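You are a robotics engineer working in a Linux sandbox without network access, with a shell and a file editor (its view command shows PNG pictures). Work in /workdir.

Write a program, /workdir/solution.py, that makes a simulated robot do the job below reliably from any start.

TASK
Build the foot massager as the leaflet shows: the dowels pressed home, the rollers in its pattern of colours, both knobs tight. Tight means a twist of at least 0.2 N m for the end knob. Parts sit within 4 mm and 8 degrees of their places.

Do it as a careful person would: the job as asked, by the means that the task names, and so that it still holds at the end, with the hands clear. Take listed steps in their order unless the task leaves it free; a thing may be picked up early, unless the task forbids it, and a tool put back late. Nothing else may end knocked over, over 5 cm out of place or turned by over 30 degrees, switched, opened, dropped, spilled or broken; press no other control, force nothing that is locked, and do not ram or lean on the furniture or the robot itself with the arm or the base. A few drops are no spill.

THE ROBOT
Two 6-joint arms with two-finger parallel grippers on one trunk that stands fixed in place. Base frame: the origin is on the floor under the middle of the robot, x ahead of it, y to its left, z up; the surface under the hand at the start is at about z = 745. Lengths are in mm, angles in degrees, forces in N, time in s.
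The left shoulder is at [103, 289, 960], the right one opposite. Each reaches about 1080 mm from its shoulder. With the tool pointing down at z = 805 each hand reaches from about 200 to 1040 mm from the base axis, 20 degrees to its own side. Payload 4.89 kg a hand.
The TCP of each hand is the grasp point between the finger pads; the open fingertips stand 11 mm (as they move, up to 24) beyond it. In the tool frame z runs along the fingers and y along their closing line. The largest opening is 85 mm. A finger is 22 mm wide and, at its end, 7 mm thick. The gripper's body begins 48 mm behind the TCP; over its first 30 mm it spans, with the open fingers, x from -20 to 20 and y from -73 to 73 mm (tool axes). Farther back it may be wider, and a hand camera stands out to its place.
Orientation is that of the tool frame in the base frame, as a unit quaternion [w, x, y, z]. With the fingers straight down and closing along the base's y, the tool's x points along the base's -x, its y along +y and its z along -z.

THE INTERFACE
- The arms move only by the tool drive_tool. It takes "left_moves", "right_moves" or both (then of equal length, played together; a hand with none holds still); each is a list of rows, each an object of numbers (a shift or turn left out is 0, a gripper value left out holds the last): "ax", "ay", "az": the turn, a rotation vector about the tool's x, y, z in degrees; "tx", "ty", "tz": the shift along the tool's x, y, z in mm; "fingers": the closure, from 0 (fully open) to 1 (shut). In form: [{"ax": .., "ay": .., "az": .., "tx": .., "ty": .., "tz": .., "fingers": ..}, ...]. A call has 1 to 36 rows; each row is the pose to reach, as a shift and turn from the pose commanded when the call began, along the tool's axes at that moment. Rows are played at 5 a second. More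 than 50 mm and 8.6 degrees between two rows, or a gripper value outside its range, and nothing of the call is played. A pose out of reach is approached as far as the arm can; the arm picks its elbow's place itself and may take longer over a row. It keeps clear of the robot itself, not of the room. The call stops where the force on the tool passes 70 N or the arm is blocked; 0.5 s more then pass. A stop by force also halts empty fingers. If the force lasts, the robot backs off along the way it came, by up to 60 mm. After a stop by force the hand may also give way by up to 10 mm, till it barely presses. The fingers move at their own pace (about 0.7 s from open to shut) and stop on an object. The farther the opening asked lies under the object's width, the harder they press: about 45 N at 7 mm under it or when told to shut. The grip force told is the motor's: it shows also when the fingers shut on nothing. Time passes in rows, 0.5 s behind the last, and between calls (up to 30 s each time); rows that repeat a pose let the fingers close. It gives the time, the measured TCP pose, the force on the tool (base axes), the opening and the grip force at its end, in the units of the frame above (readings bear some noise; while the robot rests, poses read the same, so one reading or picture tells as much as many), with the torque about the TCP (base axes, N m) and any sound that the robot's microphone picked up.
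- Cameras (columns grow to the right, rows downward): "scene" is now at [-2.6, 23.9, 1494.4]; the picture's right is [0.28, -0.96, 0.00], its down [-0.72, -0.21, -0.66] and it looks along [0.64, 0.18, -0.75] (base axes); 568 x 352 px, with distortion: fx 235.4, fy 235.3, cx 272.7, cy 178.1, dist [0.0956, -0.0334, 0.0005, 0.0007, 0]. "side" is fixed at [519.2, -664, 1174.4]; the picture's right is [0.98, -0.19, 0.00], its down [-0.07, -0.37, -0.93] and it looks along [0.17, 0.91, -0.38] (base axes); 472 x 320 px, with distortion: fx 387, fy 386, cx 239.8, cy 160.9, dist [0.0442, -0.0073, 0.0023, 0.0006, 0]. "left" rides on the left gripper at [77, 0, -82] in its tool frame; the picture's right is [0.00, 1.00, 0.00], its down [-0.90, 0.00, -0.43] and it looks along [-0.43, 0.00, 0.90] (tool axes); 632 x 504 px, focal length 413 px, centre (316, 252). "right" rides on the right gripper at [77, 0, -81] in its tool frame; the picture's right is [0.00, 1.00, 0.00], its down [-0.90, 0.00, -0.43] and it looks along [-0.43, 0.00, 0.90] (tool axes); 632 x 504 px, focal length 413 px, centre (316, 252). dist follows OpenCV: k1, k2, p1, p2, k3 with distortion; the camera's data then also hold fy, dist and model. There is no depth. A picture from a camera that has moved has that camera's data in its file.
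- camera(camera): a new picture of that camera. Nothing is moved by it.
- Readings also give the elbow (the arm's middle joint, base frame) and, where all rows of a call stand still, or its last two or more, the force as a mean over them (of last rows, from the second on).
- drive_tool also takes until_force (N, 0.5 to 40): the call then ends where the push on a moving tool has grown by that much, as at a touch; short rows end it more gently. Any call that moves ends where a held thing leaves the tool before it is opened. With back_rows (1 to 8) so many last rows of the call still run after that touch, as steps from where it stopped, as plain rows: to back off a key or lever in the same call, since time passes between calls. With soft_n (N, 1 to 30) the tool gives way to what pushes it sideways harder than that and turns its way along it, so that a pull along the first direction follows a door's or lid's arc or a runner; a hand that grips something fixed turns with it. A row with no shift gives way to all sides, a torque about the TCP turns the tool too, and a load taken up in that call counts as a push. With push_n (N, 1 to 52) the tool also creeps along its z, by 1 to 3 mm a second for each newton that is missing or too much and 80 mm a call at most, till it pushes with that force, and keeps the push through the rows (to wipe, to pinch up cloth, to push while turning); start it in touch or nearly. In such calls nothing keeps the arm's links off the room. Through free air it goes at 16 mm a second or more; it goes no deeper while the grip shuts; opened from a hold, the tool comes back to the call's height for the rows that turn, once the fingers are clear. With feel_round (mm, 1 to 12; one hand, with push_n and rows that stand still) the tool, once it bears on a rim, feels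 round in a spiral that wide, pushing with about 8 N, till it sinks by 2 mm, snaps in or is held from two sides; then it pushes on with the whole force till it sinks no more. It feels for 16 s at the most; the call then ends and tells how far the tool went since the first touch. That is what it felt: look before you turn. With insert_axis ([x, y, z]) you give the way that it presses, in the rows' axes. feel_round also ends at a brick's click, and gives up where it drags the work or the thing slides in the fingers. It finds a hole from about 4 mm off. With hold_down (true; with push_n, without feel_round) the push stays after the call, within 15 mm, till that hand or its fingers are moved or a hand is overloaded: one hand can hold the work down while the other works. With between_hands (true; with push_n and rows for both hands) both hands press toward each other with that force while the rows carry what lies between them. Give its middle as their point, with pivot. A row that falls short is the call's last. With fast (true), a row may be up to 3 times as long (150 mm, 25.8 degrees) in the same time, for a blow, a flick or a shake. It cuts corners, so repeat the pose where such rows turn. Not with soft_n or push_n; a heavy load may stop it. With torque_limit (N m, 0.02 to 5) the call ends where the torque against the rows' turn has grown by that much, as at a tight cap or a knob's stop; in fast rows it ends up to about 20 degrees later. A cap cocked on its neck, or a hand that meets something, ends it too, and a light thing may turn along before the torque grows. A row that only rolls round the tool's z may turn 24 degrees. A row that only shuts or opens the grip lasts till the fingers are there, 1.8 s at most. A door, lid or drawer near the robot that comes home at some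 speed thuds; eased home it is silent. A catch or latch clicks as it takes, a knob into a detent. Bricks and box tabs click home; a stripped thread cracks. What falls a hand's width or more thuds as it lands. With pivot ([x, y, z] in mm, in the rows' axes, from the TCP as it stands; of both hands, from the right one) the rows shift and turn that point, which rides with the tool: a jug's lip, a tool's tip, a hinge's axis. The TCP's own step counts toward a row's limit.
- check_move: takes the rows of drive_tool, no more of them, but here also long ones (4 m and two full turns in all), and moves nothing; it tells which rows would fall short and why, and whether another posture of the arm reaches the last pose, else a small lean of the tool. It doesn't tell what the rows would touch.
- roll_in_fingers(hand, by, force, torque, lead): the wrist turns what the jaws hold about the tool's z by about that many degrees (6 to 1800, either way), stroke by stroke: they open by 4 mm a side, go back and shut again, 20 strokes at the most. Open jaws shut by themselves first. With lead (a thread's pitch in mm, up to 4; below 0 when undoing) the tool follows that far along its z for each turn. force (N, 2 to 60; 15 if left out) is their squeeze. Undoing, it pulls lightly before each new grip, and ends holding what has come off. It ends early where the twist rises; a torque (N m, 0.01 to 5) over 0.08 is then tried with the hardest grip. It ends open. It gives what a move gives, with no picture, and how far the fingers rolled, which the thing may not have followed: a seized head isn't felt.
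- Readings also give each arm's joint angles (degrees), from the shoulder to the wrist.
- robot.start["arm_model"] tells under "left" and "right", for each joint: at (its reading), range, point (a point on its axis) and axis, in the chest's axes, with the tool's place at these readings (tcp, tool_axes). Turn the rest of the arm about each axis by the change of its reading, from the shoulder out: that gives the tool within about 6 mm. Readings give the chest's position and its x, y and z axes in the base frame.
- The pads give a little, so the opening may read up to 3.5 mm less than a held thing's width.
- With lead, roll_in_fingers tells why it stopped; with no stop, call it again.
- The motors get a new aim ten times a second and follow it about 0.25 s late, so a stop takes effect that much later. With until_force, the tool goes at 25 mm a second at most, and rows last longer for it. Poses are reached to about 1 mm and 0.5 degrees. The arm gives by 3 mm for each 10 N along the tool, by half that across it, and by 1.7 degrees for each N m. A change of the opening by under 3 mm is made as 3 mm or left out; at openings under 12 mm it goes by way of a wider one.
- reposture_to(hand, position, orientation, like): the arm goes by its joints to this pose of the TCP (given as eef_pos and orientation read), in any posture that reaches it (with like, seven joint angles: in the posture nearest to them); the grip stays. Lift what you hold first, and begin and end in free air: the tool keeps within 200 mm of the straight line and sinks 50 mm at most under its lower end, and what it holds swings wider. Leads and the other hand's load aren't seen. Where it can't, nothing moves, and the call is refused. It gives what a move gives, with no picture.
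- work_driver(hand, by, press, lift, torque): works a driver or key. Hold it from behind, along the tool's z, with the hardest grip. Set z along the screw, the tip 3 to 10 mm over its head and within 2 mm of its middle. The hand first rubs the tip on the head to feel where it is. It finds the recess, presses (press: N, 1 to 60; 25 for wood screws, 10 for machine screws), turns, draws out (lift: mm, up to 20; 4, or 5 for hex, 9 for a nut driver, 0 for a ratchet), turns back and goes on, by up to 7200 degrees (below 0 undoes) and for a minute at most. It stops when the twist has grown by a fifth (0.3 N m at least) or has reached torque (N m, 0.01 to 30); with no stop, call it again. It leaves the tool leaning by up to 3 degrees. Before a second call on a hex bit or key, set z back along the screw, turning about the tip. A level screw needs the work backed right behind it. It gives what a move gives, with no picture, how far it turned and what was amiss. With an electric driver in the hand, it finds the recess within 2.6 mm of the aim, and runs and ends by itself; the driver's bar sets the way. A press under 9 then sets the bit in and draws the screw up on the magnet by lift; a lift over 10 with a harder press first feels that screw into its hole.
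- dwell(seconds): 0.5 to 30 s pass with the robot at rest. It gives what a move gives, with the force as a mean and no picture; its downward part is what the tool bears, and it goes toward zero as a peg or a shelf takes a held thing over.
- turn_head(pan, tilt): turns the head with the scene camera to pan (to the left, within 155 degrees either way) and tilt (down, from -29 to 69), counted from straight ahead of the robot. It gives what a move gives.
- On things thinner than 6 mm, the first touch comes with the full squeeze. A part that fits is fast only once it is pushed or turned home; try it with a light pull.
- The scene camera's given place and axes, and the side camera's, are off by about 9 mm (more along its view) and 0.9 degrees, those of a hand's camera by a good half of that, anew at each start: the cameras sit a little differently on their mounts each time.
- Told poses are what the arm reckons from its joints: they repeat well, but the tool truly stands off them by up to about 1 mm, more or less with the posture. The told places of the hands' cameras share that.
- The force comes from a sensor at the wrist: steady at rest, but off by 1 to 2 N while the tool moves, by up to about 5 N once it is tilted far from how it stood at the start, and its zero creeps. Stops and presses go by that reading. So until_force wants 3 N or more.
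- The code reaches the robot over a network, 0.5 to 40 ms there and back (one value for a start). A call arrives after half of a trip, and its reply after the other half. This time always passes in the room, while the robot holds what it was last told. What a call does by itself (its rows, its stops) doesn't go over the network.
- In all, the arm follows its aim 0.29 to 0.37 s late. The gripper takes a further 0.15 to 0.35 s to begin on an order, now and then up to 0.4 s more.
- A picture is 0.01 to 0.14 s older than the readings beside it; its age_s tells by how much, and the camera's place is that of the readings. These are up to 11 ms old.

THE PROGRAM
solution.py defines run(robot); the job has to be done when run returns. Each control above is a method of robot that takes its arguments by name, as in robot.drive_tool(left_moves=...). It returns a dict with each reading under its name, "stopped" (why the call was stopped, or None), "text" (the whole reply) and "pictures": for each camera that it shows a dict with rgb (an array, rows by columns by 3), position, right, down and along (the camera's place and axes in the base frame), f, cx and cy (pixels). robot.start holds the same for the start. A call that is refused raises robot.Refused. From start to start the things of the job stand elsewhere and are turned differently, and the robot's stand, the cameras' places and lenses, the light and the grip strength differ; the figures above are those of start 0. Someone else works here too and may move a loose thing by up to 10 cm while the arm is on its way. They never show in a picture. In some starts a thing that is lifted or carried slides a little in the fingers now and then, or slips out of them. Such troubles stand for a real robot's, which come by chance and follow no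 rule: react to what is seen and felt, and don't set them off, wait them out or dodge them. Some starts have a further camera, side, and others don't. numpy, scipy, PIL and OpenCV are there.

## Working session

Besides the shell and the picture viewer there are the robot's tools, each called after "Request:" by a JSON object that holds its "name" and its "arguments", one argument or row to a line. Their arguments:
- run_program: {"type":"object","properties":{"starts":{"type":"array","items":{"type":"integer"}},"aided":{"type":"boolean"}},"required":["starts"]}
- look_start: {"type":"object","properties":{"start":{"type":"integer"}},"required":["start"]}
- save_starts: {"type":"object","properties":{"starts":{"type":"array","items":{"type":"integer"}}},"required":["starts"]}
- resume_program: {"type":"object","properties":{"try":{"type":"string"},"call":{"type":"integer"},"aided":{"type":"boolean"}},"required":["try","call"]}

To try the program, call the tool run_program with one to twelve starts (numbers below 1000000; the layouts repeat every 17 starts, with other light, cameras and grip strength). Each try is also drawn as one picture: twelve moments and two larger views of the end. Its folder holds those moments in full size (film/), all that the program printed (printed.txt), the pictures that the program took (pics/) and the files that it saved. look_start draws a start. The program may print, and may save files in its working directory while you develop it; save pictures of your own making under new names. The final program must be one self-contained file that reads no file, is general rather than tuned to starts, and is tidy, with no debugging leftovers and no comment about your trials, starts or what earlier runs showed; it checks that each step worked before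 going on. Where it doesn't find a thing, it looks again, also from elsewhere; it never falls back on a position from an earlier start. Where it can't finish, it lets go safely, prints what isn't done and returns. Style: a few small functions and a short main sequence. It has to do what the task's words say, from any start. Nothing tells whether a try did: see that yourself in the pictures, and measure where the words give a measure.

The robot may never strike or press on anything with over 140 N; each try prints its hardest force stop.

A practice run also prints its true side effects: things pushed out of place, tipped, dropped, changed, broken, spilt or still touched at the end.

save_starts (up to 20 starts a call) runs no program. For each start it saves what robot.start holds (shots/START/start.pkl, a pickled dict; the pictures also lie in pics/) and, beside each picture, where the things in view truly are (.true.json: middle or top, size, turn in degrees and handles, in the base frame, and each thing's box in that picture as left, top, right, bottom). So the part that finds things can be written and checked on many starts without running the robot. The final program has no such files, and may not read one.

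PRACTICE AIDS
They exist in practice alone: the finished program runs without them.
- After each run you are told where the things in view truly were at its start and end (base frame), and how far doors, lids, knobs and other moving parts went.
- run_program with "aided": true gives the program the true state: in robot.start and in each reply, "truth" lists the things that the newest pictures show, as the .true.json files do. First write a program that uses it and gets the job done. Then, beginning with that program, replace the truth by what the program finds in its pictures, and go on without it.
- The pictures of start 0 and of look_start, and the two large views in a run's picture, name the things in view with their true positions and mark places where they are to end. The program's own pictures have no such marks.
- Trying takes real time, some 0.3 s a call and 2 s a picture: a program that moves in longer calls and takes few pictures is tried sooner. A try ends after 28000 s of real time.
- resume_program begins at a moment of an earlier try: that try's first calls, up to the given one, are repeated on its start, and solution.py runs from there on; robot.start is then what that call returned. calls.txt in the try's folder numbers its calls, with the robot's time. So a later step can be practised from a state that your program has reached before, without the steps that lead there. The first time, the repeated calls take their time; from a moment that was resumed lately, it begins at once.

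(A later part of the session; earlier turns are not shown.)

```bash
cd /workdir && cat src/d_arm.py src/e_bench.py
```

```text
# ---------------------------------------------------------------- the arms

def tool_pose(place, yaw, tilt):
    """Fingers down, the camera behind them as seen along yaw; a tilt below 0 points them ahead."""
    return pose(place, UP * yaw) @ pose(turn=(0, 180 + tilt, 0))


def yaw_and_tilt(tool):
    yaw = azimuth(tool[:3, 1]) - 90
    return yaw, -math.degrees(math.asin(np.clip(tool[:3, 2] @ heading(yaw), -1, 1)))


def raised(matrix, by):
    return pose(UP * by) @ matrix


def fingertip(gap):
    """How far the fingertips stand beyond the TCP."""
    return np.interp(gap, (12, 40, 68, 85), (24, 22.5, 17, 11))


def grip_on(part, tilt):
    """The pose of an upright part in a tool that holds it with that tilt."""
    angle = math.radians(tilt)
    height = max(part.grip_height, 2.5 + part.pad * math.cos(angle) + 11 * abs(math.sin(angle)))
    return inverse(tool_pose((part.grip_along, 0, height), 0, tilt) @ pose(UP * (part.pad - fingertip(part.width))))


def viewpoint(point, yaw, tilt, height):
    """The tool pose at a height from which the camera sees a point well clear of the fingers."""
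    tool = tool_pose(UP * height, yaw, tilt)
    camera, ray = carry(tool, (77, 0, -82)), tool[:3, :3] @ (-.233, 0, .972)
    return pose(point - camera - ray * (point[2] - camera[2]) / ray[2]) @ tool


def hand_spheres(gap):
    """The gripper, its camera and the wrist as spheres in the tool frame: x, y, z, radius."""
    tip, half = fingertip(gap), gap / 2
    finger = [(half + 4.5, tip - 5, 5), (half + 7, tip - 16, 7), (half + 7, tip - 28, 7),
              (half + 13, tip - 38, 10), (half + 21, tip - 49, 12)]
    return np.array([(x * (12 - radius / 2), side * y, z, radius) for y, z, radius in finger
                     for x in (-.65, .65) for side in (1, -1)]
                    + [(0, y, -68, 21) for y in (-42, -21, 0, 21, 42)] + [(0, y, -88, 21) for y in (-50, 50)]
                    + [(-40, y, z, 18) for y in (-15, 15) for z in (-98, -112)] + [(55, 0, -110, 18), (81, 0, -100, 26)]
                    + [(0, 0, -108, 32), (0, 0, -135, 40), (0, 0, -180, 45), (0, 0, -242, 62)])


class Arm:
    def __init__(self, robot, side, table):
        self.robot, self.side, self.sign, self.table = robot, side, 1 if side == 'left' else -1, table
        self.base = np.add(robot.start['arm_model'][side]['point'][0], robot.start['chest position'])
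        self.held = self.grip = self.first_grip = self.tilt = None
        self.heard = ''
        self.read(robot.start)
        self.told_mount = inverse(self.tool) @ told_pose(robot.start['pictures'][side])
        self.mount, self.mount_error = self.told_mount, 8

    def read(self, reply):
        self.tool = pose(reply[self.side + '_eef_pos'])
        self.tool[:3, :3] = Rotation.from_quat(np.roll(reply[self.side + '_orientation'], -1)).as_matrix()
        self.gap = reply[self.side + '_finger_gap']
        self.force, self.moment = np.array(reply[self.side + '_force']), np.array(reply[self.side + '_moment'])
        self.stopped = reply.get('stopped') or next((key for key in reply if 'leant on' in key), None)
        self.heard += str(reply.get('heard') or '')

    def posture(self, tools):
        """For tool poses: three points along the wrist's housing, how far the arm stretches, and the wrist's roll."""
        along, wrist = tools[..., :3, 2], tools[..., :3, 3] - 242 * tools[..., :3, 2] - self.base
        swing = np.arctan2(wrist[..., 1], wrist[..., 0]) + self.sign * np.arcsin(
            134 / np.maximum(np.hypot(wrist[..., 0], wrist[..., 1]), 134))
        across = np.stack([-np.sin(swing), np.cos(swing), 0 * swing], -1)
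        link = np.cross(along, across)
        link /= np.linalg.norm(link, axis=-1, keepdims=True)
        housing = np.stack([wrist - 100 * link + self.sign * aside * across for aside in (134, 67, 0)], -2)
        roll = np.degrees(np.arctan2((link * tools[..., :3, 1]).sum(-1), -(link * tools[..., :3, 0]).sum(-1)))
        return self.base + housing, np.linalg.norm(housing[..., 0, :], axis=-1), roll

    def bulk(self, tools, spheres):
        """For tool poses: the centres and radii of the hand's and the wrist's spheres, and their room to the wall."""
        hand = spheres[:, :3] @ tools[:, :3, :3].swapaxes(1, 2) + tools[:, None, :3, 3]
        centres, radii = np.concatenate([hand, self.posture(tools)[0]], 1), np.r_[spheres[:, 3], 70, 60, 68]
        return centres, radii, (-carry(inverse(self.table), centres)[..., 1] - radii).min(1)

    def within_reach(self, tool):
        """A pose, drawn toward the shoulder if the arm is too short for it."""
        while self.posture(tool)[1] > REACH + 2:
            tool = pose(-heading(azimuth(place_of(tool) - self.base))) @ tool
        return tool

    def path(self, goal, step):
        """Poses on the straight way to a goal, turning the way that the wrist allows and swerving from the wall."""
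        start, end = place_of(self.tool), place_of(goal)
        (yaw, tilt), (end_yaw, end_tilt) = yaw_and_tilt(self.tool), yaw_and_tilt(goal)
        housing, _, roll = self.posture(np.array([self.tool, goal]))
        turn = roll[0] - roll[1] + wrap(azimuth(housing[1, 0] - self.base) - azimuth(housing[0, 0] - self.base))
        turn += wrap(end_yaw - yaw - turn)
        rows = math.ceil(max(np.linalg.norm(end - start) / step, math.hypot(turn, end_tilt - tilt) / 7.5, 1))
        poses = np.array([tool_pose(start + (end - start) * t, yaw + turn * t, tilt + (end_tilt - tilt) * t)
                          for t in np.linspace(0, 1, 3 * rows + 1)])
        swerve = 0
        for _ in range(3):
            room = self.bulk(poses, self.spheres())[2]
            lacking = np.maximum(min(room[0], room[-1], 5) - room, 0)
            poses[:, :3, 3] -= np.outer(lacking, self.table[:3, 1])
            swerve += lacking.max()
        return [*map(self.within_reach, poses[3:-1:3] if swerve < 3 else poses[1:-1]), goal]

    def drive(self, rows, **options):
        self.read(self.robot.drive_tool(**{self.side + '_moves': rows}, **options))

    def move(self, goal, gap=None, step=40, **options):
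        """Goes straight to a pose; high up, nearly will do. With until_force, it tells whether it touched something."""
        for leeway in 4, 4, 4, 40 if goal[2, 3] > TABLE + 300 else 4:
            poses = self.path(goal, step)
            rows = [dict(zip(('tx', 'ty', 'tz', 'ax', 'ay', 'az'), change_of(shift).tolist()))
                    for shift in inverse(self.tool) @ poses[:35]]
            if gap is not None:
                rows[0]['fingers'] = 1 - gap / 85
            self.drive(rows + rows[-1:], **options)
            self.check_hold()
            arrived = len(poses) == len(rows) and np.linalg.norm(place_of(self.tool) - place_of(goal)) < leeway
            if 'until_force' in options and len(poses) == len(rows):
                return bool(self.stopped) or not arrived
            if arrived:
                return False
            if self.stopped:
                break
        raise Setback(f'the {self.side} arm did not get where it should: {self.stopped or "it fell short"}')

    def rise(self, height):
        if self.tool[2, 3] < height - 3:
            self.move(self.within_reach(raised(self.tool, height - self.tool[2, 3])))

    def safe_height(self):
        """The TCP height at which the hand and its load pass over everything on the table."""
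        return TABLE + (335 if self.held and self.held.kind == 'dowel' else 240)

    def travel(self, goal, gap=None):
        """Goes up, across and down to a pose."""
        self.rise(self.safe_height())
        self.move(self.within_reach(raised(goal, max(0, self.safe_height() - goal[2, 3]))), gap)
        if goal[2, 3] < self.safe_height():
            self.move(self.within_reach(goal))

    def open(self, gap, lift=0):
        self.held = None
        self.drive([{'fingers': 1 - gap / 85}, {'tz': -lift}])

    def shut(self):
        self.drive([{'fingers': 1.}] * 2)

    def check_hold(self):
        if self.held and self.gap < self.held.width - 6:
            kind, self.held = self.held.kind, None
            raise Setback(f'a {kind} part slipped out of the fingers')

    def load(self):
        """The pose of the held part."""
        return self.tool @ self.grip

    def spheres(self):
        """The hand and what it holds, as spheres in the tool frame."""
        if not self.held:
            return hand_spheres(85)
        load = [[*point, self.held.width / 2] for point in carry(self.grip, self.held.spine())]
        return np.vstack([hand_spheres(self.gap), load])

    def bring(self, goal, **options):
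        """Moves the held part to a pose."""
        return self.move(goal @ inverse(self.grip), **options)

    def line_up(self, goal):
        """Brings the held part to a pose, then corrects what the arm missed."""
        for _ in range(4):
            self.bring(goal)
            if abs(carry(self.load() - goal, self.held.spine()))[:, :2].max() < .4:
                break

    def look(self):
        data = self.robot.camera(camera=self.side)['pictures'][self.side]
        tip, half, margin = fingertip(self.gap), self.gap / 2, self.mount_error
        fingers = [box((-11 - margin, 11 + margin), (side * (half - margin), side * (half + width + margin)),
                       (tip - back + margin, tip - 60))
                   for side in (1, -1) for width, back in ((8, 0), (14, 6), (34, 33), (45, 55))]
        picture = Picture(data, self.mount, self.tool).without(carry(self.tool, body) for body in fingers)
        if self.held:
            self.measure_grip(picture)
            return picture.without([carry(self.load(), self.held.body(2))])
        return picture

    def measure_grip(self, picture):
        """Finds how the held part sits in the fingers. Of a dowel, a picture tells only how it has swung."""
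        middle = pose(UP * self.held.grip_height)
        views = [(picture, [(body - place_of(middle), cue) for body, cue in self.held.in_hand])]
        slides, spread = ([0], (0, 1, 0, .3, 3, 0)) if self.held.kind == 'dowel' else ([0, 7, 14, 21], (3, 1, 3, .3, 3, .3))
        guesses = [(0, (8, 4, 3))] + [(slid, (20, 10, 5, 3)) for slid in slides]
        found, share = max((locate(views, raised(self.load() @ middle, -slid), spread, reaches) for slid, reaches in guesses),
                           key=lambda fit: fit[1])
        say('  grip', self.held.kind, round(share, 2), show(inverse(self.tool @ self.first_grip @ middle) @ found))  # DEV
        if share > .5:
            self.grip = inverse(self.tool) @ found @ inverse(middle)
# ---------------------------------------------------------------- the workplace

Choice = namedtuple('Choice', 'cost tool')
TILTS = (0, -7, 7, -14, 14, -21, 21, -28, 28, -35, 35)


class Bench:
    """The table, the loose parts on it, and the massager as far as it is built."""

    def __init__(self, robot):
        self.robot = robot
        self.working = self.middle = self.frame = self.strangers = self.sought = None
        self.parts, self.fitted, self.surveys, self.holds_tried = [], [], 0, []
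        self.fixtures = np.zeros((0, 4))                # the strangers that were there from the beginning
        self.table = pose()
        self.arms = [Arm(robot, side, self.table) for side in ('left', 'right')]

    # What is where.

    def on_frame(self, part):
        """A fitted part, whose pose is kept relative to the frame, where it now is."""
        return Part(part.kind, self.frame.pose @ part.pose)

    def others(self, part):
        return [other for other in self.parts if not part or np.linalg.norm(other.place - part.place) > 12]

    def posts(self, ignoring=None):
        things = self.others(ignoring) + [self.on_frame(part) for part in self.fitted]
        posts = [post for part in things + [self.frame] for post in part.posts()]
        rods = [[*carry(self.frame.pose, (x, 0, 0))[:2], 6, TABLE + ROD_TOP] for x in RODS]
        return np.vstack([posts, rods, self.strangers])

    def seen_from_above(self, picture, frame, fitted, height):
        """A picture without what the pegs and the fitted parts hide of the frame at some height."""
        bodies = [cylinder(8, 0, ROD_TOP, x) for x in RODS] + [carry(part.pose, part.body(2)) for part in fitted]
        return picture.without(carry(frame, body.clip((-np.inf, -np.inf, height))) for body in bodies if body[:, 2].max() > height + 5)

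    def fit_frame(self, pictures, guess, fitted, reaches=(12, 6, 3, 2)):
        """The frame's pose by its base and by what is uppermost on each peg, and the share of these that is seen."""
        outlines, uppermost = {BASE_TOP: list(KINDS['frame'].outlines), ROD_TOP: []}, {}
        for x in DOWELS + RODS:
            stack = [part for part in fitted if part.kind == 'rail' or part.place[0] == x]
            covers = [part for part in stack if part.kind not in ('dowel', 'knob')][-1:]
            covered = max([BASE_TOP] + [part.place[2] + part.height for part in covers])
            uppermost.update(dict.fromkeys(covers, covered))
            pegs = [(6, covered, SHOULDER), (TIP, max(covered, SHOULDER), ROD_TOP)] if x in RODS else [(6, covered, DOWEL_TOP)] * bool(stack)
            outlines[ROD_TOP] += [(peg(radius, bottom - 1, top, radius / 4, x), ANY) for radius, bottom, top in pegs if top - bottom > 20]
            if x in DOWELS and stack and covered < DOWEL_TOP:
                outlines[ROD_TOP].append((circle(4, DOWEL_TOP, x), BRIGHT))
        for part, height in uppermost.items():
            outlines.setdefault(height, []).extend((carry(part.pose, body), cue) for body, cue in part.on_frame)
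        views = [(self.seen_from_above(picture, guess, fitted, height), outlines[height])
                 for picture in pictures for height in outlines if outlines[height]]
        return locate(views, pose([*guess[:2, 3], TABLE], UP * yaw_of(guess)), (5, 5, .7, 0, 0, 3), reaches)

    def measure_frame(self, pictures, added=()):
        """Sets the frame's pose right, if it is seen about where it was."""
        fitted = self.fitted + list(added)
        found, share = self.fit_frame(pictures, self.frame.pose, fitted)
        if share < .6:
            roughly, _ = self.fit_frame(pictures, self.frame.pose, fitted, (36, 24, 12, 6))
            found, share = max((found, share), self.fit_frame(pictures, roughly, fitted), key=lambda fit: fit[1])
        say('  frame', round(share, 2), show(inverse(self.frame.pose) @ found)[[0, 1, 2, 5]], 'truth', true_frame(found))  # DEV
        if share > .46:
            self.frame.pose = found
        return share > .46

    def costs(self, arm, tools, spheres, posts=np.zeros((0, 4)), reach=REACH):
        """How awkward each tool pose is when come at from above; infinite out of reach or in collision."""
        tools = np.array(tools)
        housing, stretch, roll = arm.posture(tools)
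        centres, radii, wall = arm.bulk(tools, spheres)
        distance = np.linalg.norm(posts[:, :2] - tools[:, :2, 3].mean(0), axis=1)
        posts = posts[distance < np.where(posts[:, 3] > TABLE + 100, 380, 220)]
        aside = np.linalg.norm(centres[:, :, None, :2] - posts[:, :2], axis=-1) - posts[:, 2]
        apart = np.hypot(np.maximum(aside, 0), np.maximum(centres[..., 2:] - posts[:, 3], 0)) - radii[:, None]
        room = np.minimum(wall, apart.min((1, 2), initial=99))
        from_other_arm = np.linalg.norm(housing - arm.base * (1, -1, 1), axis=-1).min(1)
        possible = (room > 1) & (stretch < reach) & (stretch > 260) & (abs(roll) < 165) & (from_other_arm > 380)
        cost = 2 * np.maximum(12 - room, 0) + .3 * np.maximum(stretch - 770, 0) + .02 * abs(roll)
        return np.where(possible, cost, np.inf)

    def best_pose(self, arm, part, tilt, where, view_height, posts):
        """The best way to hold a part at a pose with that tilt, turned as its shape allows."""
        yaws = yaw_of(where) + np.arange(0, 360, part.symmetry)
        tools = np.array([pose(place_of(where), UP * yaw) for yaw in yaws]) @ inverse(grip_on(part, tilt))
        above = [raised(tool, view_height - tool[2, 3]) for tool in tools]
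        spheres = hand_spheres(part.span + 14)
        cost = self.costs(arm, tools, spheres, posts) + self.costs(arm, above, spheres, reach=REACH + 35 * (part.kind == 'rail'))
        return Choice(cost.min() + abs(tilt) / 2, tools[cost.argmin()])

    # Looking.

    def get_bearings(self):
        """Finds the table and how far along it the kit lies. The head looks round until both are plainly seen."""
        pan, tilt = self.robot.start['head pan, tilt']
        for turn in 0, 25, -25, 50, -50:
            self.robot.turn_head(pan=pan + turn, tilt=tilt)
            scene = Picture(data := self.robot.camera(camera='scene')['pictures']['scene'], told_pose(data))
            corner, edge_seen = find_table([scene], pose(UP * TABLE), np.arange(-80, 80, 2), 1200)
            self.table[:] = corner @ pose((0, -25, 0))
            wood = wooden_things(scene, self.table)
            if edge_seen > 500 and len(wood) > 400:
                self.middle = np.median(wood)
                return
        raise Setback('the table with the kit was not seen')

    def use(self, arm):
        """Gets the other arm out of the way."""
        for idle in self.arms:
            if idle is not arm and self.working in (idle, None):
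                self.park(idle)
        self.working = arm
        return arm

    def park(self, arm):
        """Takes a hand up beside the head, where the other arm passes under it."""
        yaws = yaw_of(self.table) + arm.sign * np.arange(10, -61, -10)
        tools = [tool_pose(arm.base + 240 * heading(yaw) + 460 * UP, yaw, 0) for yaw in yaws]
        arm.travel(tools[np.argmin(self.costs(arm, tools, arm.spheres()) + np.arange(len(tools)))])

    def view(self, arm, point, yaw, height=TABLE + 335):
        """A picture of a point from high above, as near to looking along yaw as the arm can."""
        ways = list(product(range(-60, 61, 15), range(0, -36, -7), (0, 60, 120)))
        tools = [viewpoint(point - short * heading(yaw + turn), yaw + turn, tilt, height) for turn, tilt, short in ways]
        cost = self.costs(arm, tools, arm.spheres()) + abs(np.array(ways)) @ (.4, 1, .5)
        if np.isfinite(cost.min()):
            self.use(arm).travel(tools[cost.argmin()], None if arm.held else 85)
            return arm.look()

    def sweep(self):
        """Each arm's pictures of its half of the kit, from elsewhere each time, and of a sought place from all round."""
        turn, shift = ((0, 0), (25, 40), (-25, -40), (45, -20), (-45, 20))[self.surveys % 5]
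        self.surveys += 1
        views = {}
        for arm in self.arms:
            spots = [*carry(self.table, [(depth, min(self.middle + arm.sign * along + shift, -130), 0)
                                         for depth, alongs in ((110, (390, 190, -10)), (330, (-10, 190, 390))) for along in alongs])]
            if self.sought is not None and arm.sign * (carry(inverse(self.table), self.sought)[1] - self.middle) > 0:
                spots += [self.sought + 100 * heading(turn + angle) for angle in range(0, 360, 72)]
            taken = [self.view(arm, spot, yaw_of(self.table) + turn) for spot in spots]
            views[arm] = [picture for picture in taken if picture]
        return views

    def survey(self, wanted):
        """Finds the frame and all loose parts anew; the first time also the cameras' mounts and the table's edges."""
        if self.middle is None:
            self.get_bearings()
        views = self.sweep()
        pictures = sum(views.values(), [])
        if self.strangers is None:
            for arm in self.arms:
                arm.mount, arm.mount_error = calibrate(views[arm], arm.told_mount, self.table, self.middle), 1.5
            self.table[:], _ = find_table(pictures, self.table, np.arange(-3, 3.1, .5), 100)
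        self.find_planks(Survey(pictures, self.table, self.middle))
        chart = Survey([self.seen_from_above(picture, self.frame.pose, self.fitted, BASE_TOP) for picture in pictures],
                       self.table, self.middle)
        self.parts += chart.loose_parts([self.frame] + self.parts)
        kinds = [part.kind for part in self.parts + self.fitted + [arm.held for arm in self.arms if arm.held]]
        if kinds.count(wanted) < [step.kind for step in STEPS].count(wanted):
            self.parts += chart.strays(wanted, [self.frame] + self.parts, self.fixtures)
        self.strangers = chart.strangers([self.frame] + self.parts)
        if not len(self.fixtures):
            self.fixtures = self.strangers
        self.map = chart  # DEV

    def find_planks(self, chart):
        """The frame is the plank that has its rods; another one is the rail."""
        planks, fits = list(islice(chart.candidates('frame', [], .6), 3)), []
        for plank in planks:
            plank.confirmed(chart.showing(plank))
            if heading(yaw_of(plank.pose)) @ self.table[:3, 1] < 0:
                plank.pose = plank.pose @ pose(turn=UP * 180)
            fits.append((*self.fit_frame(chart.showing(plank), plank.pose, self.fitted), plank))
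        say('  planks', [(place_of(f[0]), round(f[1], 2)) for f in fits])  # DEV
        found, share, frame = max(fits, key=lambda fit: fit[1], default=(None, 0, None))
        rails = [Part('rail', plank.pose) for plank in planks if plank is not frame]
        rails = [rail for rail in rails if rail.confirmed(chart.showing(rail))]
        if share < .5 or not (rails or self.fitted):
            raise Setback('the frame and the rail were not both found')
        self.frame, self.parts = Part('frame', found), rails[:1]
```

```bash
cd /workdir && cat src/f_job.py
```

```text
# ---------------------------------------------------------------- the job

STEPS = ([Part('dowel', pose((x, 0, DOWEL_TOP - 143))) for x in DOWELS]
         + [Part(kind, pose((x, 0, BASE_TOP + 30 * n))) for n, layer in enumerate(STUDDED_LAYERS) for kind, x in zip(layer, DOWELS)]
         + [Part(kind, pose((x, 0, BASE_TOP + 40 * n))) for n, layer in enumerate(RIBBED_LAYERS) for kind, x in zip(layer, RODS)]
         + [Part('rail', pose(UP * SHOULDER))] + [Part('knob', pose((x, 0, SHOULDER + 16))) for x in RODS])

# The heights of a part's underside where it first meets the frame, and where it is surely on its way.
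ENTRY = {'dowel': (BASE_TOP, BASE_TOP - 3.5), 'red': (DOWEL_TOP, DOWEL_TOP - 10), 'brown': (DOWEL_TOP, DOWEL_TOP - 10),
         'ribbed': (ROD_TOP, SHOULDER - 10), 'rail': (ROD_TOP, SHOULDER + 4), 'knob': (ROD_TOP, ROD_TOP + 4)}
# How a part is felt in: mm a row, the forces at which to stop in turn, how many places are tried and how far apart.
Feel = namedtuple('Feel', 'speed forces places spacing')
FEEL = {'dowel': Feel(1.5, [14, 18], 13, 1.7), 'red': Feel(5, [9], 13, 2.3), 'brown': Feel(5, [9], 13, 2.3),
        'ribbed': Feel(4, [10], 13, 2.3), 'rail': Feel(1.5, [4, 12], 19, 1.2), 'knob': Feel(2, [5], 7, 2)}
HONEYCOMB = sorted((i * heading(0) + j * heading(60) for i, j in product(range(-2, 3), repeat=2)), key=np.linalg.norm)


def best_take(bench, arm, part, tilt):
    return bench.best_pose(arm, part, tilt, part.pose, TABLE + 240, bench.posts(ignoring=part))


def best_put(bench, arm, step, tilt):
    """The best way to hold a part on the frame, as far down its peg as the hand has room."""
    if step.kind == 'knob' and tilt or step.kind == 'rail' and tilt < -14:
        return Choice(np.inf, None)
    goal, posts = bench.on_frame(step), bench.posts()
    heights = np.arange(0, max(ENTRY[step.kind][1] - step.place[2] - 8, 1), 10)
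    ways = [(bench.best_pose(arm, goal, tilt, raised(goal.pose, height), TABLE + 240, posts), height) for height in heights]
    return min((Choice(way.cost + height / 3, way.tool) for way, height in ways), key=cost_of)


def cost_of(choice):
    return choice[0]


def close_looks(bench, arm, part, tool):
    """Pictures of a part: first from over it, then from two other sides, since something tall may hide it."""
    yield arm.look()
    yield from filter(None, (bench.view(arm, part.place, yaw_and_tilt(tool)[0] + turn, TABLE + 240) for turn in (90, -90)))


def pick(bench, arm, part, tool):
    """Takes a loose part, after a close look at it."""
    say(' pick', part.kind, part.fallen, part.place, arm.side, np.round(yaw_and_tilt(tool)))  # DEV
    above, others = raised(tool, 90), bench.others(part)
    bench.use(arm).travel(above, part.span + 16)
    before = part.place  # DEV
    if not any(part.confirmed([picture], (16, 8, 4, 2)) for picture in close_looks(bench, arm, part, tool)):
        say('  unseen', round(part.share, 2))  # DEV
        raise Setback(f'a {part.kind} part was no longer in its place')
    say('  seen', round(part.share, 2), part.place - before)  # DEV
    if arm.tool[2, 3] > above[2, 3] + 10:
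        arm.travel(above, part.span + 16)
    yaw, tilt = yaw_and_tilt(tool)
    upright = part.pose @ pose(turn=UP * part.symmetry * round((yaw - yaw_of(part.pose)) / part.symmetry))
    tool = upright @ inverse(grip_on(part, tilt))
    if arm.move(tool, until_force=6) and arm.tool[2, 3] > tool[2, 3] + 4:
        raise Setback(f'the fingers met something on the way to a {part.kind} part')
    arm.shut()
    say('  gap', arm.gap, show(inverse(grip_on(part, tilt)) @ inverse(arm.tool) @ upright))  # DEV
    if not part.width - 3 < arm.gap < part.span + 3:
        raise Setback(f'the fingers missed a {part.kind} part')
    bench.parts, arm.held, arm.grip = others, part, inverse(arm.tool) @ upright
    arm.grip[1, 3] = grip_on(part, tilt)[1, 3]
    part.pose, arm.first_grip, arm.tilt = upright, arm.grip, round(tilt)
    arm.move(raised(arm.tool, 30), step=15)
    arm.rise(arm.safe_height())


def put_down(bench, arm, tool):
    """Stands the held part on the table, or a dowel in its stand."""
    part = arm.held
    level = part.place[2] if part.kind == 'dowel' else TABLE
    tool = raised(tool, level - (tool @ arm.grip)[2, 3])
    arm.travel(raised(tool, 40))
    arm.move(raised(tool, -6), step=10, until_force=4)
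    bench.parts.append(Part(part.kind, pose([*place_of(arm.load())[:2], level], UP * (yaw_of(arm.load()) - part.turn)), part.fallen))
    say('  down', part.kind, show(arm.load()), arm.force)  # DEV
    arm.open(part.span + 14)
    arm.rise(arm.safe_height())


def put_back(bench, arm):
    put_down(bench, arm, best_take(bench, arm, arm.held, arm.tilt).tool)


def free_spots(bench, part):
    places = grid(bench.table, np.arange(70, 380, 50), np.arange(bench.middle - 400, min(bench.middle + 400, -120), 50))
    spots = [Part(part.kind, pose(place, UP * yaw), part.fallen)
             for place in places.reshape(-1, 3) for yaw in range(0, part.symmetry, 45)]
    posts = bench.posts(ignoring=part)
    return [spot for spot in spots if (spot.distance_to(posts) - posts[:, 2]).min() > 22]


def relay(bench, parts, user, user_tilt):
    """Moves one of some parts, by whatever hold gets it, to a free spot where an arm can take it with a tilt."""
    ways = [(best_take(bench, arm, hold, tilt).cost + 2 * (hold.span - hold.width) + abs(hold.grip_along)
             + 8 * bench.holds_tried.count((arm, tilt)), hold, arm, tilt)
            for part in parts for hold in part.holds() for arm in bench.arms for tilt in TILTS]
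    cost, hold, arm, tilt = min(ways, key=cost_of)
    spots = [(best_take(bench, arm, spot.regarded(hold.turn, hold.grip_along), tilt), spot)
             for spot in free_spots(bench, hold) if np.isfinite(cost)]
    cost, tool = min(((way.cost + best_take(bench, user, spot, user_tilt).cost + np.linalg.norm(spot.place - hold.place) / 50,
                       way.tool) for way, spot in spots), key=cost_of, default=(np.inf, None))
    say(' relay', hold.turn, hold.span, hold.grip_along, min(ways, key=cost_of)[0], cost)  # DEV
    bench.sought = hold.place
    if np.isinf(cost) or hold.kind == 'dowel' and not hold.fallen:
        raise Setback(f'no {hold.kind} part could be reached')
    bench.holds_tried.append((arm, tilt))
    pick(bench, arm, hold, best_take(bench, arm, hold, tilt).tool)
    put_down(bench, arm, tool)
    bench.sought = None
    return bench.parts[-1]


def take(bench, parts, uses):
    """Takes one of some parts by a hold (arm, tilt) whose use costs little, if need be by way of a free spot."""
    uses = {hold: cost + 5 * (hold[0] is not bench.working) + 8 * bench.holds_tried.count(hold)
            for hold, cost in uses.items() if np.isfinite(cost)}
    if not uses:
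        raise Setback('the frame was out of reach')
    ways = [(best_take(bench, arm, part, tilt).cost + use + np.linalg.norm(part.place - bench.frame.place) / 25, part, arm, tilt)
            for part in parts for (arm, tilt), use in uses.items()]
    cost, part, arm, tilt = min(ways, key=cost_of)
    say(' cost', np.round(cost))  # DEV
    if np.isinf(cost) or part.leans:
        arm, tilt = min(uses, key=uses.get)
        part = relay(bench, parts, arm, tilt)
    bench.holds_tried.append((arm, tilt))
    pick(bench, arm, part, best_take(bench, arm, part, tilt).tool)
    return arm


def stand_up(bench, part, step):
    """Turns a fallen part a quarter turn back: the hand takes it tilted one way and is then tilted the other.

    The part is stood on the table for a fresh hold, but a dowel stays in the hand.
    """
    stays = part.kind == 'dowel'
    arm = take(bench, [part], {(arm, 50): best_put(bench, arm, step, -40).cost if stays else 0 for arm in bench.arms})
    arm.held, arm.tilt = Part(part.kind, arm.held.pose, part.fallen - 1), arm.tilt - 90
    arm.grip = arm.first_grip = arm.grip @ toppled(part.kind, part.fallen) @ inverse(toppled(part.kind, arm.held.fallen))
    if not stays:
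        put_aside(bench, arm)


def put_aside(bench, arm):
    """Puts the held part on a free spot near where it was."""
    ways = [(best_take(bench, arm, spot, arm.tilt), np.linalg.norm(spot.place - arm.held.place))
            for spot in free_spots(bench, arm.held)]
    cost, tool = min(((way.cost + distance / 50, way.tool) for way, distance in ways), key=cost_of, default=(np.inf, None))
    if np.isinf(cost):
        raise Setback('there was no free spot on the table')
    put_down(bench, arm, tool)


def fetch(bench, step):
    """Gets an upright part for a step into a hand that can fit it. One that has fallen onto the frame comes first."""
    for arm in bench.arms:
        if arm.held and arm.held.fallen:
            put_aside(bench, arm)
    while not (holders := [arm for arm in bench.arms if arm.held]):
        parts = [part for part in bench.parts if part.kind == step.kind]
        if not parts:
            raise Setback(f'no {step.kind} part was found')
        parts = [part for part in parts if bench.frame.distance_to(part.place) < 15] or parts
        if upright := [part for part in parts if not part.fallen]:
            take(bench, upright, {(arm, tilt): best_put(bench, arm, step, tilt).cost for arm, tilt in product(bench.arms, TILTS)})
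        else:
            stand_up(bench, max(parts, key=lambda part: part.share), step)
    return holders[0]


def aim(bench, arm, step, tool):
    """Looks at the frame and the held part together; returns the pose at which to let the part go."""
    yaw, tilt = yaw_and_tilt(tool)
    goal = inverse(bench.frame.pose) @ tool @ grip_on(step, tilt)
    spots = [(50, 75), (-50, 75), (-50, -75), (50, -75)] if step.kind == 'rail' else [step.place[:2]]
    views = []
    for spot in carry(bench.frame.pose, [(x, y, ENTRY[step.kind][0]) for x, y in spots]):
        tools = [viewpoint(spot + ahead * heading(yaw), yaw, tilt, height)
                 for height in (TABLE + 240, arm.safe_height()) for ahead in (0, 20, -20)]
        costs = bench.costs(arm, tools, arm.spheres(), bench.posts())
        views.append(Choice(costs.min(), tools[costs.argmin()]))
    pictures = []
    for view in [view for view in views if np.isfinite(view.cost)] or views[:1]:
        arm.travel(view.tool)
        pictures.append(arm.look())
    if not bench.measure_frame(pictures):
        raise Setback('the frame was no longer in its place')
    return bench.frame.pose @ goal


def gauge(bench, arm, hole):
    """Touches the frame beside a hole with the held dowel. That tells better than a picture how far it has slid."""
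    arm.grip = arm.first_grip
    spots = [pose(aside * bench.frame.pose[:3, 1]) @ hole for aside in (15, -15)]
    spot = spots[bench.costs(arm, spots @ inverse(arm.grip), hand_spheres(arm.gap), bench.posts()).argmin()]
    arm.travel(raised(spot, 30) @ inverse(arm.grip))
    if not arm.bring(raised(spot, -18), step=2, until_force=FEEL['dowel'].forces[0]):
        raise Setback('the dowel did not meet the frame')
    slid = arm.load()[2, 3] - spot[2, 3]
    say('  gauge', round(slid, 1), arm.force)  # DEV
    arm.grip = inverse(arm.tool) @ raised(arm.load(), -slid)
    arm.bring(raised(spot, 10))
    arm.look()


def feel_in(arm, goal, entry, entered):
    """Lowers the held part from its entry height toward a pose. Where it does not enter, it is lifted clear again."""
    hover, feel = raised(goal, entry + 4 - goal[2, 3]), FEEL[arm.held.kind]
    arm.line_up(hover)
    weight = arm.force[2]
    for force in feel.forces:
        touched = arm.bring(raised(goal, -3), step=feel.speed, until_force=force)
        say('  try', touched, show(inverse(goal) @ arm.load()), 'z', round(arm.load()[2, 3] - TABLE, 1), arm.force)  # DEV
        if not touched or arm.load()[2, 3] > (entry + entered) / 2:
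            break
    if arm.load()[2, 3] < entered:
        return True
    arm.look()
    arm.bring(hover)
    jammed = arm.force[2] < weight - 5
    if jammed:
        say('  JAMMED', arm.force)  # DEV
        arm.bring(goal, step=feel.speed, until_force=20)
    return jammed


def nudges(kind):
    """The changes of a part's pose to try, the likeliest first. The rail has to meet two rods, so it is also turned."""
    feel, turns = FEEL[kind], (0, .7, -.7) if kind == 'rail' else (0,)
    return [pose(feel.spacing * spot, UP * turn) for turn in turns for spot in HONEYCOMB[:feel.places]]


def set_on(bench, arm, step):
    """Lowers the held part into its hole or onto its pegs, feeling for the way in."""
    put = best_put(bench, bench.use(arm), step, arm.tilt)
    if np.isinf(put.cost):
        put_back(bench, arm)
        raise Setback('the frame was out of reach')
    goal = aim(bench, arm, step, put.tool)
    entry, entered = (bench.frame.place[2] + height for height in ENTRY[step.kind])
    say(' put', np.round(yaw_and_tilt(put.tool)), 'at', place_of(goal))  # DEV
    if step.kind == 'dowel':
        gauge(bench, arm, raised(goal, entry - goal[2, 3]))
    else:
        arm.travel(raised(goal, entry + 15 - goal[2, 3]) @ inverse(arm.grip))
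    if not any(feel_in(arm, goal @ nudge, entry, entered) for nudge in nudges(step.kind)):
        if step.kind in ('red', 'brown', 'rail'):
            put_back(bench, arm)
            straighten(bench, STEPS[:2])
        raise Setback(f'a {step.kind} part would not go on')
    if step.kind == 'knob':
        start_thread(arm)
    arm.open(step.width + 14)
    arm.rise(arm.safe_height())


def upright_hold(bench, step):
    """The arm that best reaches a fitted part from straight above, and its tool pose there."""
    ways = [(best_put(bench, arm, step, 0), arm) for arm in bench.arms]
    way, arm = min(ways, key=lambda way: way[0].cost + 5 * (way[1] is not bench.working))
    if np.isinf(way.cost):
        raise Setback(f'the {step.kind} was out of reach')
    return bench.use(arm), way.tool


def inspect(bench, step, turn):
    """Looks at the part of a step on the frame: how far it stands above its place, and what share of it is seen."""
    top = bench.on_frame(step).place + UP * step.height
    views = (bench.view(arm, top, yaw_and_tilt(arm.tool)[0] + turn, TABLE + 240)
             for arm in sorted(bench.arms, key=lambda arm: arm is not bench.working))
    picture = next(filter(None, views), None)
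    if not picture or not bench.measure_frame([picture], [step]) and not bench.measure_frame([picture]):
        raise Setback('the frame was not seen in its place')
    picture = bench.seen_from_above(picture, bench.frame.pose, bench.fitted, step.place[2] + step.height)
    spread = {'dowel': (1, 1, 2, 1, 1, 0), 'knob': (1, 1, 4, 0, 0, 0)}.get(step.kind, (1, 1, 1, 0, 0, 0))
    expected = bench.on_frame(step).pose
    found, share = locate([(picture, step.on_frame)], expected, spread, (12, 6, 2) if step.kind == 'knob' else (4, 2))
    say('  on', round(share, 2), show(inverse(expected) @ found))  # DEV
    return found[2, 3] - expected[2, 3], share


def height_on_frame(bench, step):
    """How far the part of a step stands above its place; None if it is not there. In doubt, it looks from other sides."""
    for turn in 0, 60, -120:
        height, share = inspect(bench, step, turn)
        if share > .52:
            return height
        if share < .36:
            break
    return None


def on_dowel(bench, dowel):
    """The arm and the tool pose at which shut fingertips stand on a dowel that is home."""
    arm, tool = upright_hold(bench, Part('dowel', raised(dowel.pose, 28)))
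    return arm, pose(carry(bench.frame.pose, [*dowel.place[:2], DOWEL_TOP + fingertip(0)]) - place_of(tool)) @ tool


def press_home(bench, dowel):
    """Presses a dowel down with the shut fingertips, a little harder each time and without drifting aside."""
    arm, tool = on_dowel(bench, dowel)
    arm.travel(raised(tool, 20), 0)
    arm.move(raised(tool, -5), step=3, until_force=5)
    say('  touch', place_of(arm.tool) - place_of(tool), arm.force)  # DEV
    for _ in range(14):
        proud = arm.tool[2, 3] - tool[2, 3]
        if arm.force[2] > 48 or proud < -4:
            break
        arm.move(raised(tool, proud - 2.5))
        say('  press', place_of(arm.tool) - place_of(tool), arm.force, arm.heard)  # DEV
    arm.move(raised(tool, 20))
    if proud < -4 or proud > 2.3 and not any('snap' in hand.heard for hand in bench.arms):
        raise Setback('a dowel did not go home')


def straighten(bench, dowels):
    """Dowels have play in their holes. A pinch at the top from two sides sets each upright."""
    for dowel in dowels:
        arm, tool = on_dowel(bench, dowel)
        crossed = [tool @ pose(turn=UP * angle) for angle in (90, -90)]
        for pinch in tool, crossed[bench.costs(arm, crossed, hand_spheres(34)).argmin()]:
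            arm.travel(raised(pinch, 15), 34)
            if not arm.move(raised(pinch, -9), until_force=6):
                arm.shut()
                say('  pinch', arm.gap, arm.force)  # DEV
                arm.open(34)
        arm.rise(arm.safe_height())


def twist(arm, by, rate, **options):
    rows = math.ceil(abs(by) / rate)
    arm.drive([{'az': by * (n + 1) / rows} for n in range(rows)], **options)
    say('  turn', round(by), place_of(arm.tool), round(float(arm.posture(arm.tool)[2])), arm.force, arm.moment, arm.gap, bool(arm.stopped))  # DEV
    return bool(arm.stopped)


def start_thread(arm):
    twist(arm, 160 - arm.posture(arm.tool)[2], 15, push_n=4, torque_limit=.12)


def regrip(arm, tool, roll):
    """Opens, rolls the wrist back to an angle and grips the knob again, no lower than a tool pose."""
    place = [*tool[:2, 3], max(arm.tool[2, 3], tool[2, 3])]
    arm.open(40, lift=5)
    twist(arm, roll - arm.posture(arm.tool)[2], 24)
    arm.move(tool_pose(place, yaw_and_tilt(arm.tool)[0], 0))
    arm.shut()
    if abs(arm.gap - KINDS['knob'].width) > 3:
        raise Setback('the fingers missed a knob')


def tighten(bench, step):
    """Screws a knob down stroke by stroke. Pressing on it keeps the frame from turning along."""
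    arm, tool = upright_hold(bench, step)
    arm.travel(raised(tool, 30), 40)
    arm.move(raised(tool, 6), until_force=5)
    tight = False
    for _ in range(12):
        regrip(arm, tool, -160)
        if twist(arm, 320, 9, push_n=10, torque_limit=.15):
            regrip(arm, tool, 0)
            arm.drive([{}] * 6, push_n=16)
            if tight := twist(arm, 28, .8, push_n=16, torque_limit=.38) or arm.moment[2] > .32:
                break
    arm.open(42, lift=5)
    arm.rise(arm.safe_height())
    height = height_on_frame(bench, step)
    if not tight or height is None or height > 5:
        raise Setback('a knob did not come down tight')


def clear_hands(bench):
    for arm in bench.arms:
        if not arm.held and arm.gap < 75:
            arm.open(min(arm.gap + 12, 85))
        arm.rise(arm.safe_height())


def do_step(bench, step):
    """Fits a part and makes it fast. After a setback it takes stock of the table and tries again."""
    bench.holds_tried, bench.sought = [], None
    for arm in bench.arms:
        arm.heard = ''
    for attempt in range(10):
        try:
            if attempt:
                clear_hands(bench)
            if attempt or not bench.frame:
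                bench.survey(step.kind)
                say('  survey', dict(__import__('collections').Counter(p.kind for p in bench.parts)))  # DEV
            if not attempt and step.kind == 'rail':
                straighten(bench, STEPS[:2])
            if not attempt or any(arm.held for arm in bench.arms) or height_on_frame(bench, step) is None:
                set_on(bench, fetch(bench, step), step)
                if height_on_frame(bench, step) is None:
                    raise Setback(f'a {step.kind} part did not stay in its place')
            if step.kind == 'dowel':
                press_home(bench, step)
                straighten(bench, [step])
            if step.kind == 'knob':
                tighten(bench, step)
            bench.fitted.append(step)
            return True
        except (Setback, bench.robot.Refused) as setback:
            say('SETBACK', len(bench.robot.calls), setback)  # DEV
            print('Setback:', setback)
    return False


def leave(bench):
    """Puts back what is still held and takes the hands away."""
    for arm in bench.arms:
        with suppress(Setback, bench.robot.Refused):
            if arm.held:
                put_down(bench, arm, arm.held.pose @ inverse(arm.grip))
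            clear_hands(bench)
            bench.park(arm)


def run(robot):
    bench = Bench(robot)
    for step in STEPS:
        say('STEP', step.kind, step.place, 'call', len(robot.calls), 't', robot.t)  # DEV
        if not do_step(bench, step):
            print('Not done:', ', '.join(step.kind for step in STEPS[len(bench.fitted):]))
            break
    leave(bench)
```

```bash
cd /workdir && ps aux | grep python | head; wc o1.txt o2.txt; cat t92.py; cat why.py; cat grab.py; cat mkstate.py; cat cont.py; cat devlog.py; cat ed.py; cat final.sh mk.sh chk.sh; ls runs | tail -30
```

```text
agent    13709  0.0  0.0   4320  2592 ?        S    00:59   0:00 grep python
   0    0    0 o1.txt
  13  260 1555 o2.txt
  13  260 1555 total
# t92.py RUN: peg tops (triangulated, frame coordinates) in the rail's aiming pictures
from grab import *
from dev import *
for run in sys.argv[1:]:
    Ls=[L for L in grab(run) if L['held']=='rail' and L['fn']=='aim']
    groups=[]
    for L in Ls:
        if groups and L['n']-groups[-1][-1]['n']<8: groups[-1].append(L)
        else: groups.append([L])
    for G in groups:
        P=[pic(run,L).without([carry(L['tool']@L['grip'],Part('rail',pose()).body(2))]) for L in G]; F=G[0]['frame']; o=[]
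        for x,body in [(x,peg(TIP,141,164,.8)) for x in RODS]+[(x,peg(6,138,150,2)) for x in DOWELS]:
            f,s=max((locate([(p,[(body,ANY)]+[(circle(4,150),BRIGHT)]*(x in DOWELS)) for p in P],F@pose((x+dx,dy,0)),(3,3,1,0,0,0),(8,4,2)) for dx in (-3,0,3) for dy in (-3,0,3)),key=lambda f:f[1])
            o.append((place_of(inverse(F)@f)-(x,0,0),s))
        a,b=o[0][0],o[1][0]
        print(run,G[0]['n'],len(G),'rods',a.round(1),b.round(1),'dowels rel',*[f'{(d-(a*(81+x)+b*(81-x))/162).round(1)} {s:.2f}' for (d,s),x in zip(o[2:],DOWELS)],flush=True)
# why.py RUN N kind: bench of a recorded run (its own code) at call N; top view + per-hold limits
import sys,pickle,numpy as np,dev,cv2
from common import *
def bench_at(run,nmax):
    src=open(f'/workdir/runs/{run}/solution.py').read().split('# ---- dev logging')[0]
    g={'say':lambda *a:None,'show':dev.show,'true_frame':lambda T:None,'print':lambda *a:None}; exec(src,g)
    r=dev.Replay(run); r.calls=r.calls[:nmax]; r.t=0; B=[]; oi=g['Bench'].__init__
    def init(s,*a): B.append(s); oi(s,*a)
    g['Bench'].__init__=init
    try: g['run'](r)
    except dev.Replay.End as e: pass
    return g,r,B[0]
def top(b,centre,half=200,k=2):
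    im=np.full((2*half*k,2*half*k,3),255,np.uint8); P=lambda x,y:(int((centre[1]-y+half)*k),int((centre[0]-x+half)*k))
    for x,y,r,t in sorted(b.posts().tolist(),key=lambda p:p[3]):
        v=int(np.clip(230-(t-745)*1.2,0,255)); cv2.circle(im,P(x,y),int(r*k),(v,v,255),-1)
    for p in b.parts:
        cv2.polylines(im,[cv2.convexHull(np.array([P(*q[:2]) for q in dev.carry(p.pose,p.body(0))]))],True,(255,0,0),1)
    return im
if __name__=='__main__':
    g,r,b=bench_at(sys.argv[1],int(sys.argv[2]))
    for p in b.parts: print(p.kind,p.fallen,p.place,round(g['yaw_of'](p.pose)),round(p.share,2))
    part=[p for p in b.parts if p.kind==sys.argv[3]][0]
    best=min(b.map.pictures,key=lambda p:np.linalg.norm(p.project(part.place)-(316,170)))
    save('a',sheet([top(b,part.place,125),dev.overlay(best,[(part.pose,part.outlines)],1)],2))
# replays a run with the solution.py it was made with; returns every look with its state
from common import *
import dev,sys,os
def grab(run):
    f=f'/workdir/runs/{run}/looks.pkl'
    if os.path.exists(f): return pickle.load(open(f,'rb'))
    src=open(f'/workdir/runs/{run}/solution.py').read().split('# ---- dev logging')[0]
    g={'say':lambda *a:None,'show':dev.show,'true_frame':lambda T:None}; exec(src,g)
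    r=dev.Replay(run); out=[]; B=[]
    oi=g['Bench'].__init__
    def init(s,*a): B.append(s); oi(s,*a)
    g['Bench'].__init__=init
    ol=g['Arm'].look
    def look(s,*a):
        grip=None if s.grip is None else s.grip.copy(); p=ol(s,*a); b=B[0]
        out.append(dict(n=r.n,side=s.side,mount=s.mount,tool=s.tool,gap=s.gap,held=s.held and s.held.kind,grip=grip,fn=sys._getframe(1).f_code.co_name,
            frame=b.frame and b.frame.pose,fitted=[(q.kind,q.pose) for q in b.fitted],parts=[(q.kind,q.pose) for q in b.parts],truth=r.truth,
            part=(lambda q:q and (q.kind,q.pose))(sys._getframe(1).f_locals.get('part'))))
        return p
    g['Arm'].look=look
    r.t=0
    class R(dev.Replay):
        pass
    try: g['run'](r)
    except BaseException as e: print('replay end',repr(e),r.n,len(r.calls))
    pickle.dump(out,open(f,'wb')); return out
_R={}
def pic(run,L,fingers=False):
    if run not in _R: _R[run]=dev.Replay(run)
    return dev.Picture(_R[run].reply(L['n']-1)['pictures'][L['side']],L['mount'],L['tool'])  # runs 019 on
# mkstate.py RUN NMAX: state_lit.py with the bench's state by call NMAX
import pickle,numpy as np,dev,sys,os
def bench_at(run,nmax):
    src=open(f'/workdir/runs/{run}/solution.py').read().split('# ---- dev logging')[0]
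    g={'say':lambda *a:None,'show':dev.show,'true_frame':lambda T:None,'print':lambda *a:None}; exec(src,g)
    r=dev.Replay(run); r.calls=r.calls[:nmax]; r.t=0; B=[]; oi=g['Bench'].__init__
    def init(s,*a): B.append(s); oi(s,*a)
    g['Bench'].__init__=init
    try: g['run'](r)
    except dev.Replay.End as e: print(e)
    return r,B[0]
if __name__=='__main__':
    r,b=bench_at(sys.argv[1],int(sys.argv[2]))
    st=dict(arm_model={k:{'point':np.array(v['point']).tolist()} for k,v in r.start['arm_model'].items()},chest=list(r.start['chest position']),
        mounts={a.side:a.mount.tolist() for a in b.arms},frame=b.frame.pose.tolist(),table=b.table.tolist(),middle=float(b.middle),done=len(b.fitted))
    open(sys.argv[3] if len(sys.argv)>3 else '/workdir/state_lit.py','w').write('\nSTATE = '+repr(st)+'\n')

def begin(robot):
    robot.start = dict(robot.start, arm_model=STATE['arm_model'], pictures={s: robot.camera(camera=s)['pictures'][s] for s in ('left', 'right', 'scene')})
    robot.start['chest position'] = STATE['chest']
    bench = Bench(robot); bench.table[:], bench.middle = STATE['table'], STATE['middle']
    for arm in bench.arms: arm.mount, arm.mount_error = np.array(STATE['mounts'][arm.side]), 1.5
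    bench.strangers, bench.fitted, bench.surveys = np.zeros((0, 4)), STEPS[:STATE['done']], 1
    clear_hands(bench)
    return bench
def run(robot):
    bench = begin(robot)
    last = max(n for n, step in enumerate(STEPS) if step.kind == STEPS[STATE['done']].kind)
    print(all(do_step(bench, step) for step in STEPS[STATE['done']:last + 1]))
    leave(bench)


# ---- dev logging
import pickle, time, traceback
LOG = open('log.txt', 'w')
def say(*a): print(*a, file=LOG, flush=True)
np.set_printoptions(suppress=True, precision=2, linewidth=250)
def show(T): return np.r_[T[:3, 3], Rotation.from_matrix(T[:3, :3]).as_rotvec(degrees=True)].round(1)
def true_frame(T):
    for t in REC.truth or []:
        if 'frame' in t['name']: return np.r_[T[:2, 3] - t['centre'][:2], wrap(2 * (yaw_of(T) - t['yaw'])) / 2].round(1)
class Recorder:
    def __init__(s, robot):
        s.r, s.start, s.Refused, s.calls, s.truth, s.t = robot, robot.start, robot.Refused, [], None, 0
    def __getattr__(s, name):
        def call(**kw):
            o = getattr(s.r, name)(**kw); rec = dict(o); s.t = o.get('t', s.t)
            if o.get('truth'): s.truth = o['truth']
            if o.get('pictures'):
                rec['pictures'] = {k: dict(p, rgb=cv2.imencode('.png', p['rgb'], [cv2.IMWRITE_PNG_COMPRESSION, 1])[1]) for k, p in o['pictures'].items()}
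            s.calls.append((name, kw, rec))
            if o.get('heard') or (o.get('stopped') and 'as much as was asked' not in o['stopped']): say('   !', len(s.calls), round(s.t), name, o.get('heard'), (o.get('stopped') or '')[:120])
            for k in o:
                if 'leant' in k or 'out of reach' in k: say('   ! leant/reach', len(s.calls), k, str(o[k])[:100])
            return o
        return call
real_run = run
def run(robot):
    global REC
    REC = Recorder(robot)
    try: real_run(REC)
    except Exception: say(traceback.format_exc()); print('CRASH')
    finally: pickle.dump((robot.start, REC.calls), open('calls.pkl', 'wb'))
def sub(f,a,b,new):
    s=open(f).read(); i=s.index(a); j=s.index(b,i) if b else len(s); open(f,'w').write(s[:i]+new+s[j:])
def rep(f,a,b):
    s=open(f).read(); assert a in s,a; open(f,'w').write(s.replace(a,b))
A,B,C,D,E,F=['/workdir/src/'+n+'.py' for n in 'a_head b_vision c_parts d_arm e_bench f_job'.split()]
#!/bin/sh
cd /workdir && cat src/*.py | grep -v '# DEV$' > solution.py && python3 -c "import ast;ast.parse(open('/workdir/solution.py').read())" && wc -l solution.py
#!/bin/sh
# mk.sh [extra files]: builds solution.py
cd /workdir && cat src/*.py "$@" > solution.py && python3 -c "import ast;ast.parse(open('/workdir/solution.py').read())" && wc -l solution.py
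#!/bin/sh
# chk.sh RUN: troubles in each try of a run
for d in /workdir/runs/$1_*; do echo "== $(basename $d): $(grep -c STEP $d/log.txt) steps"; grep -E "SETBACK|JAMMED|Error|thud|crack|blocked|leant|unseen" $d/log.txt | cut -c1-130; done
039_start101
039_start102
039_start103
040_start101
041_start102
042_start100
043_start104
043_start105
044_start104
047_start104
047_start105
047_start203
047_start220
048_start204
048_start205
048_start206
048_start207
048_start208
048_start209
048_start210
048_start211
049_start212
049_start213
049_start214
049_start215
049_start216
049_start217
049_start218
049_start219
049_start237
```

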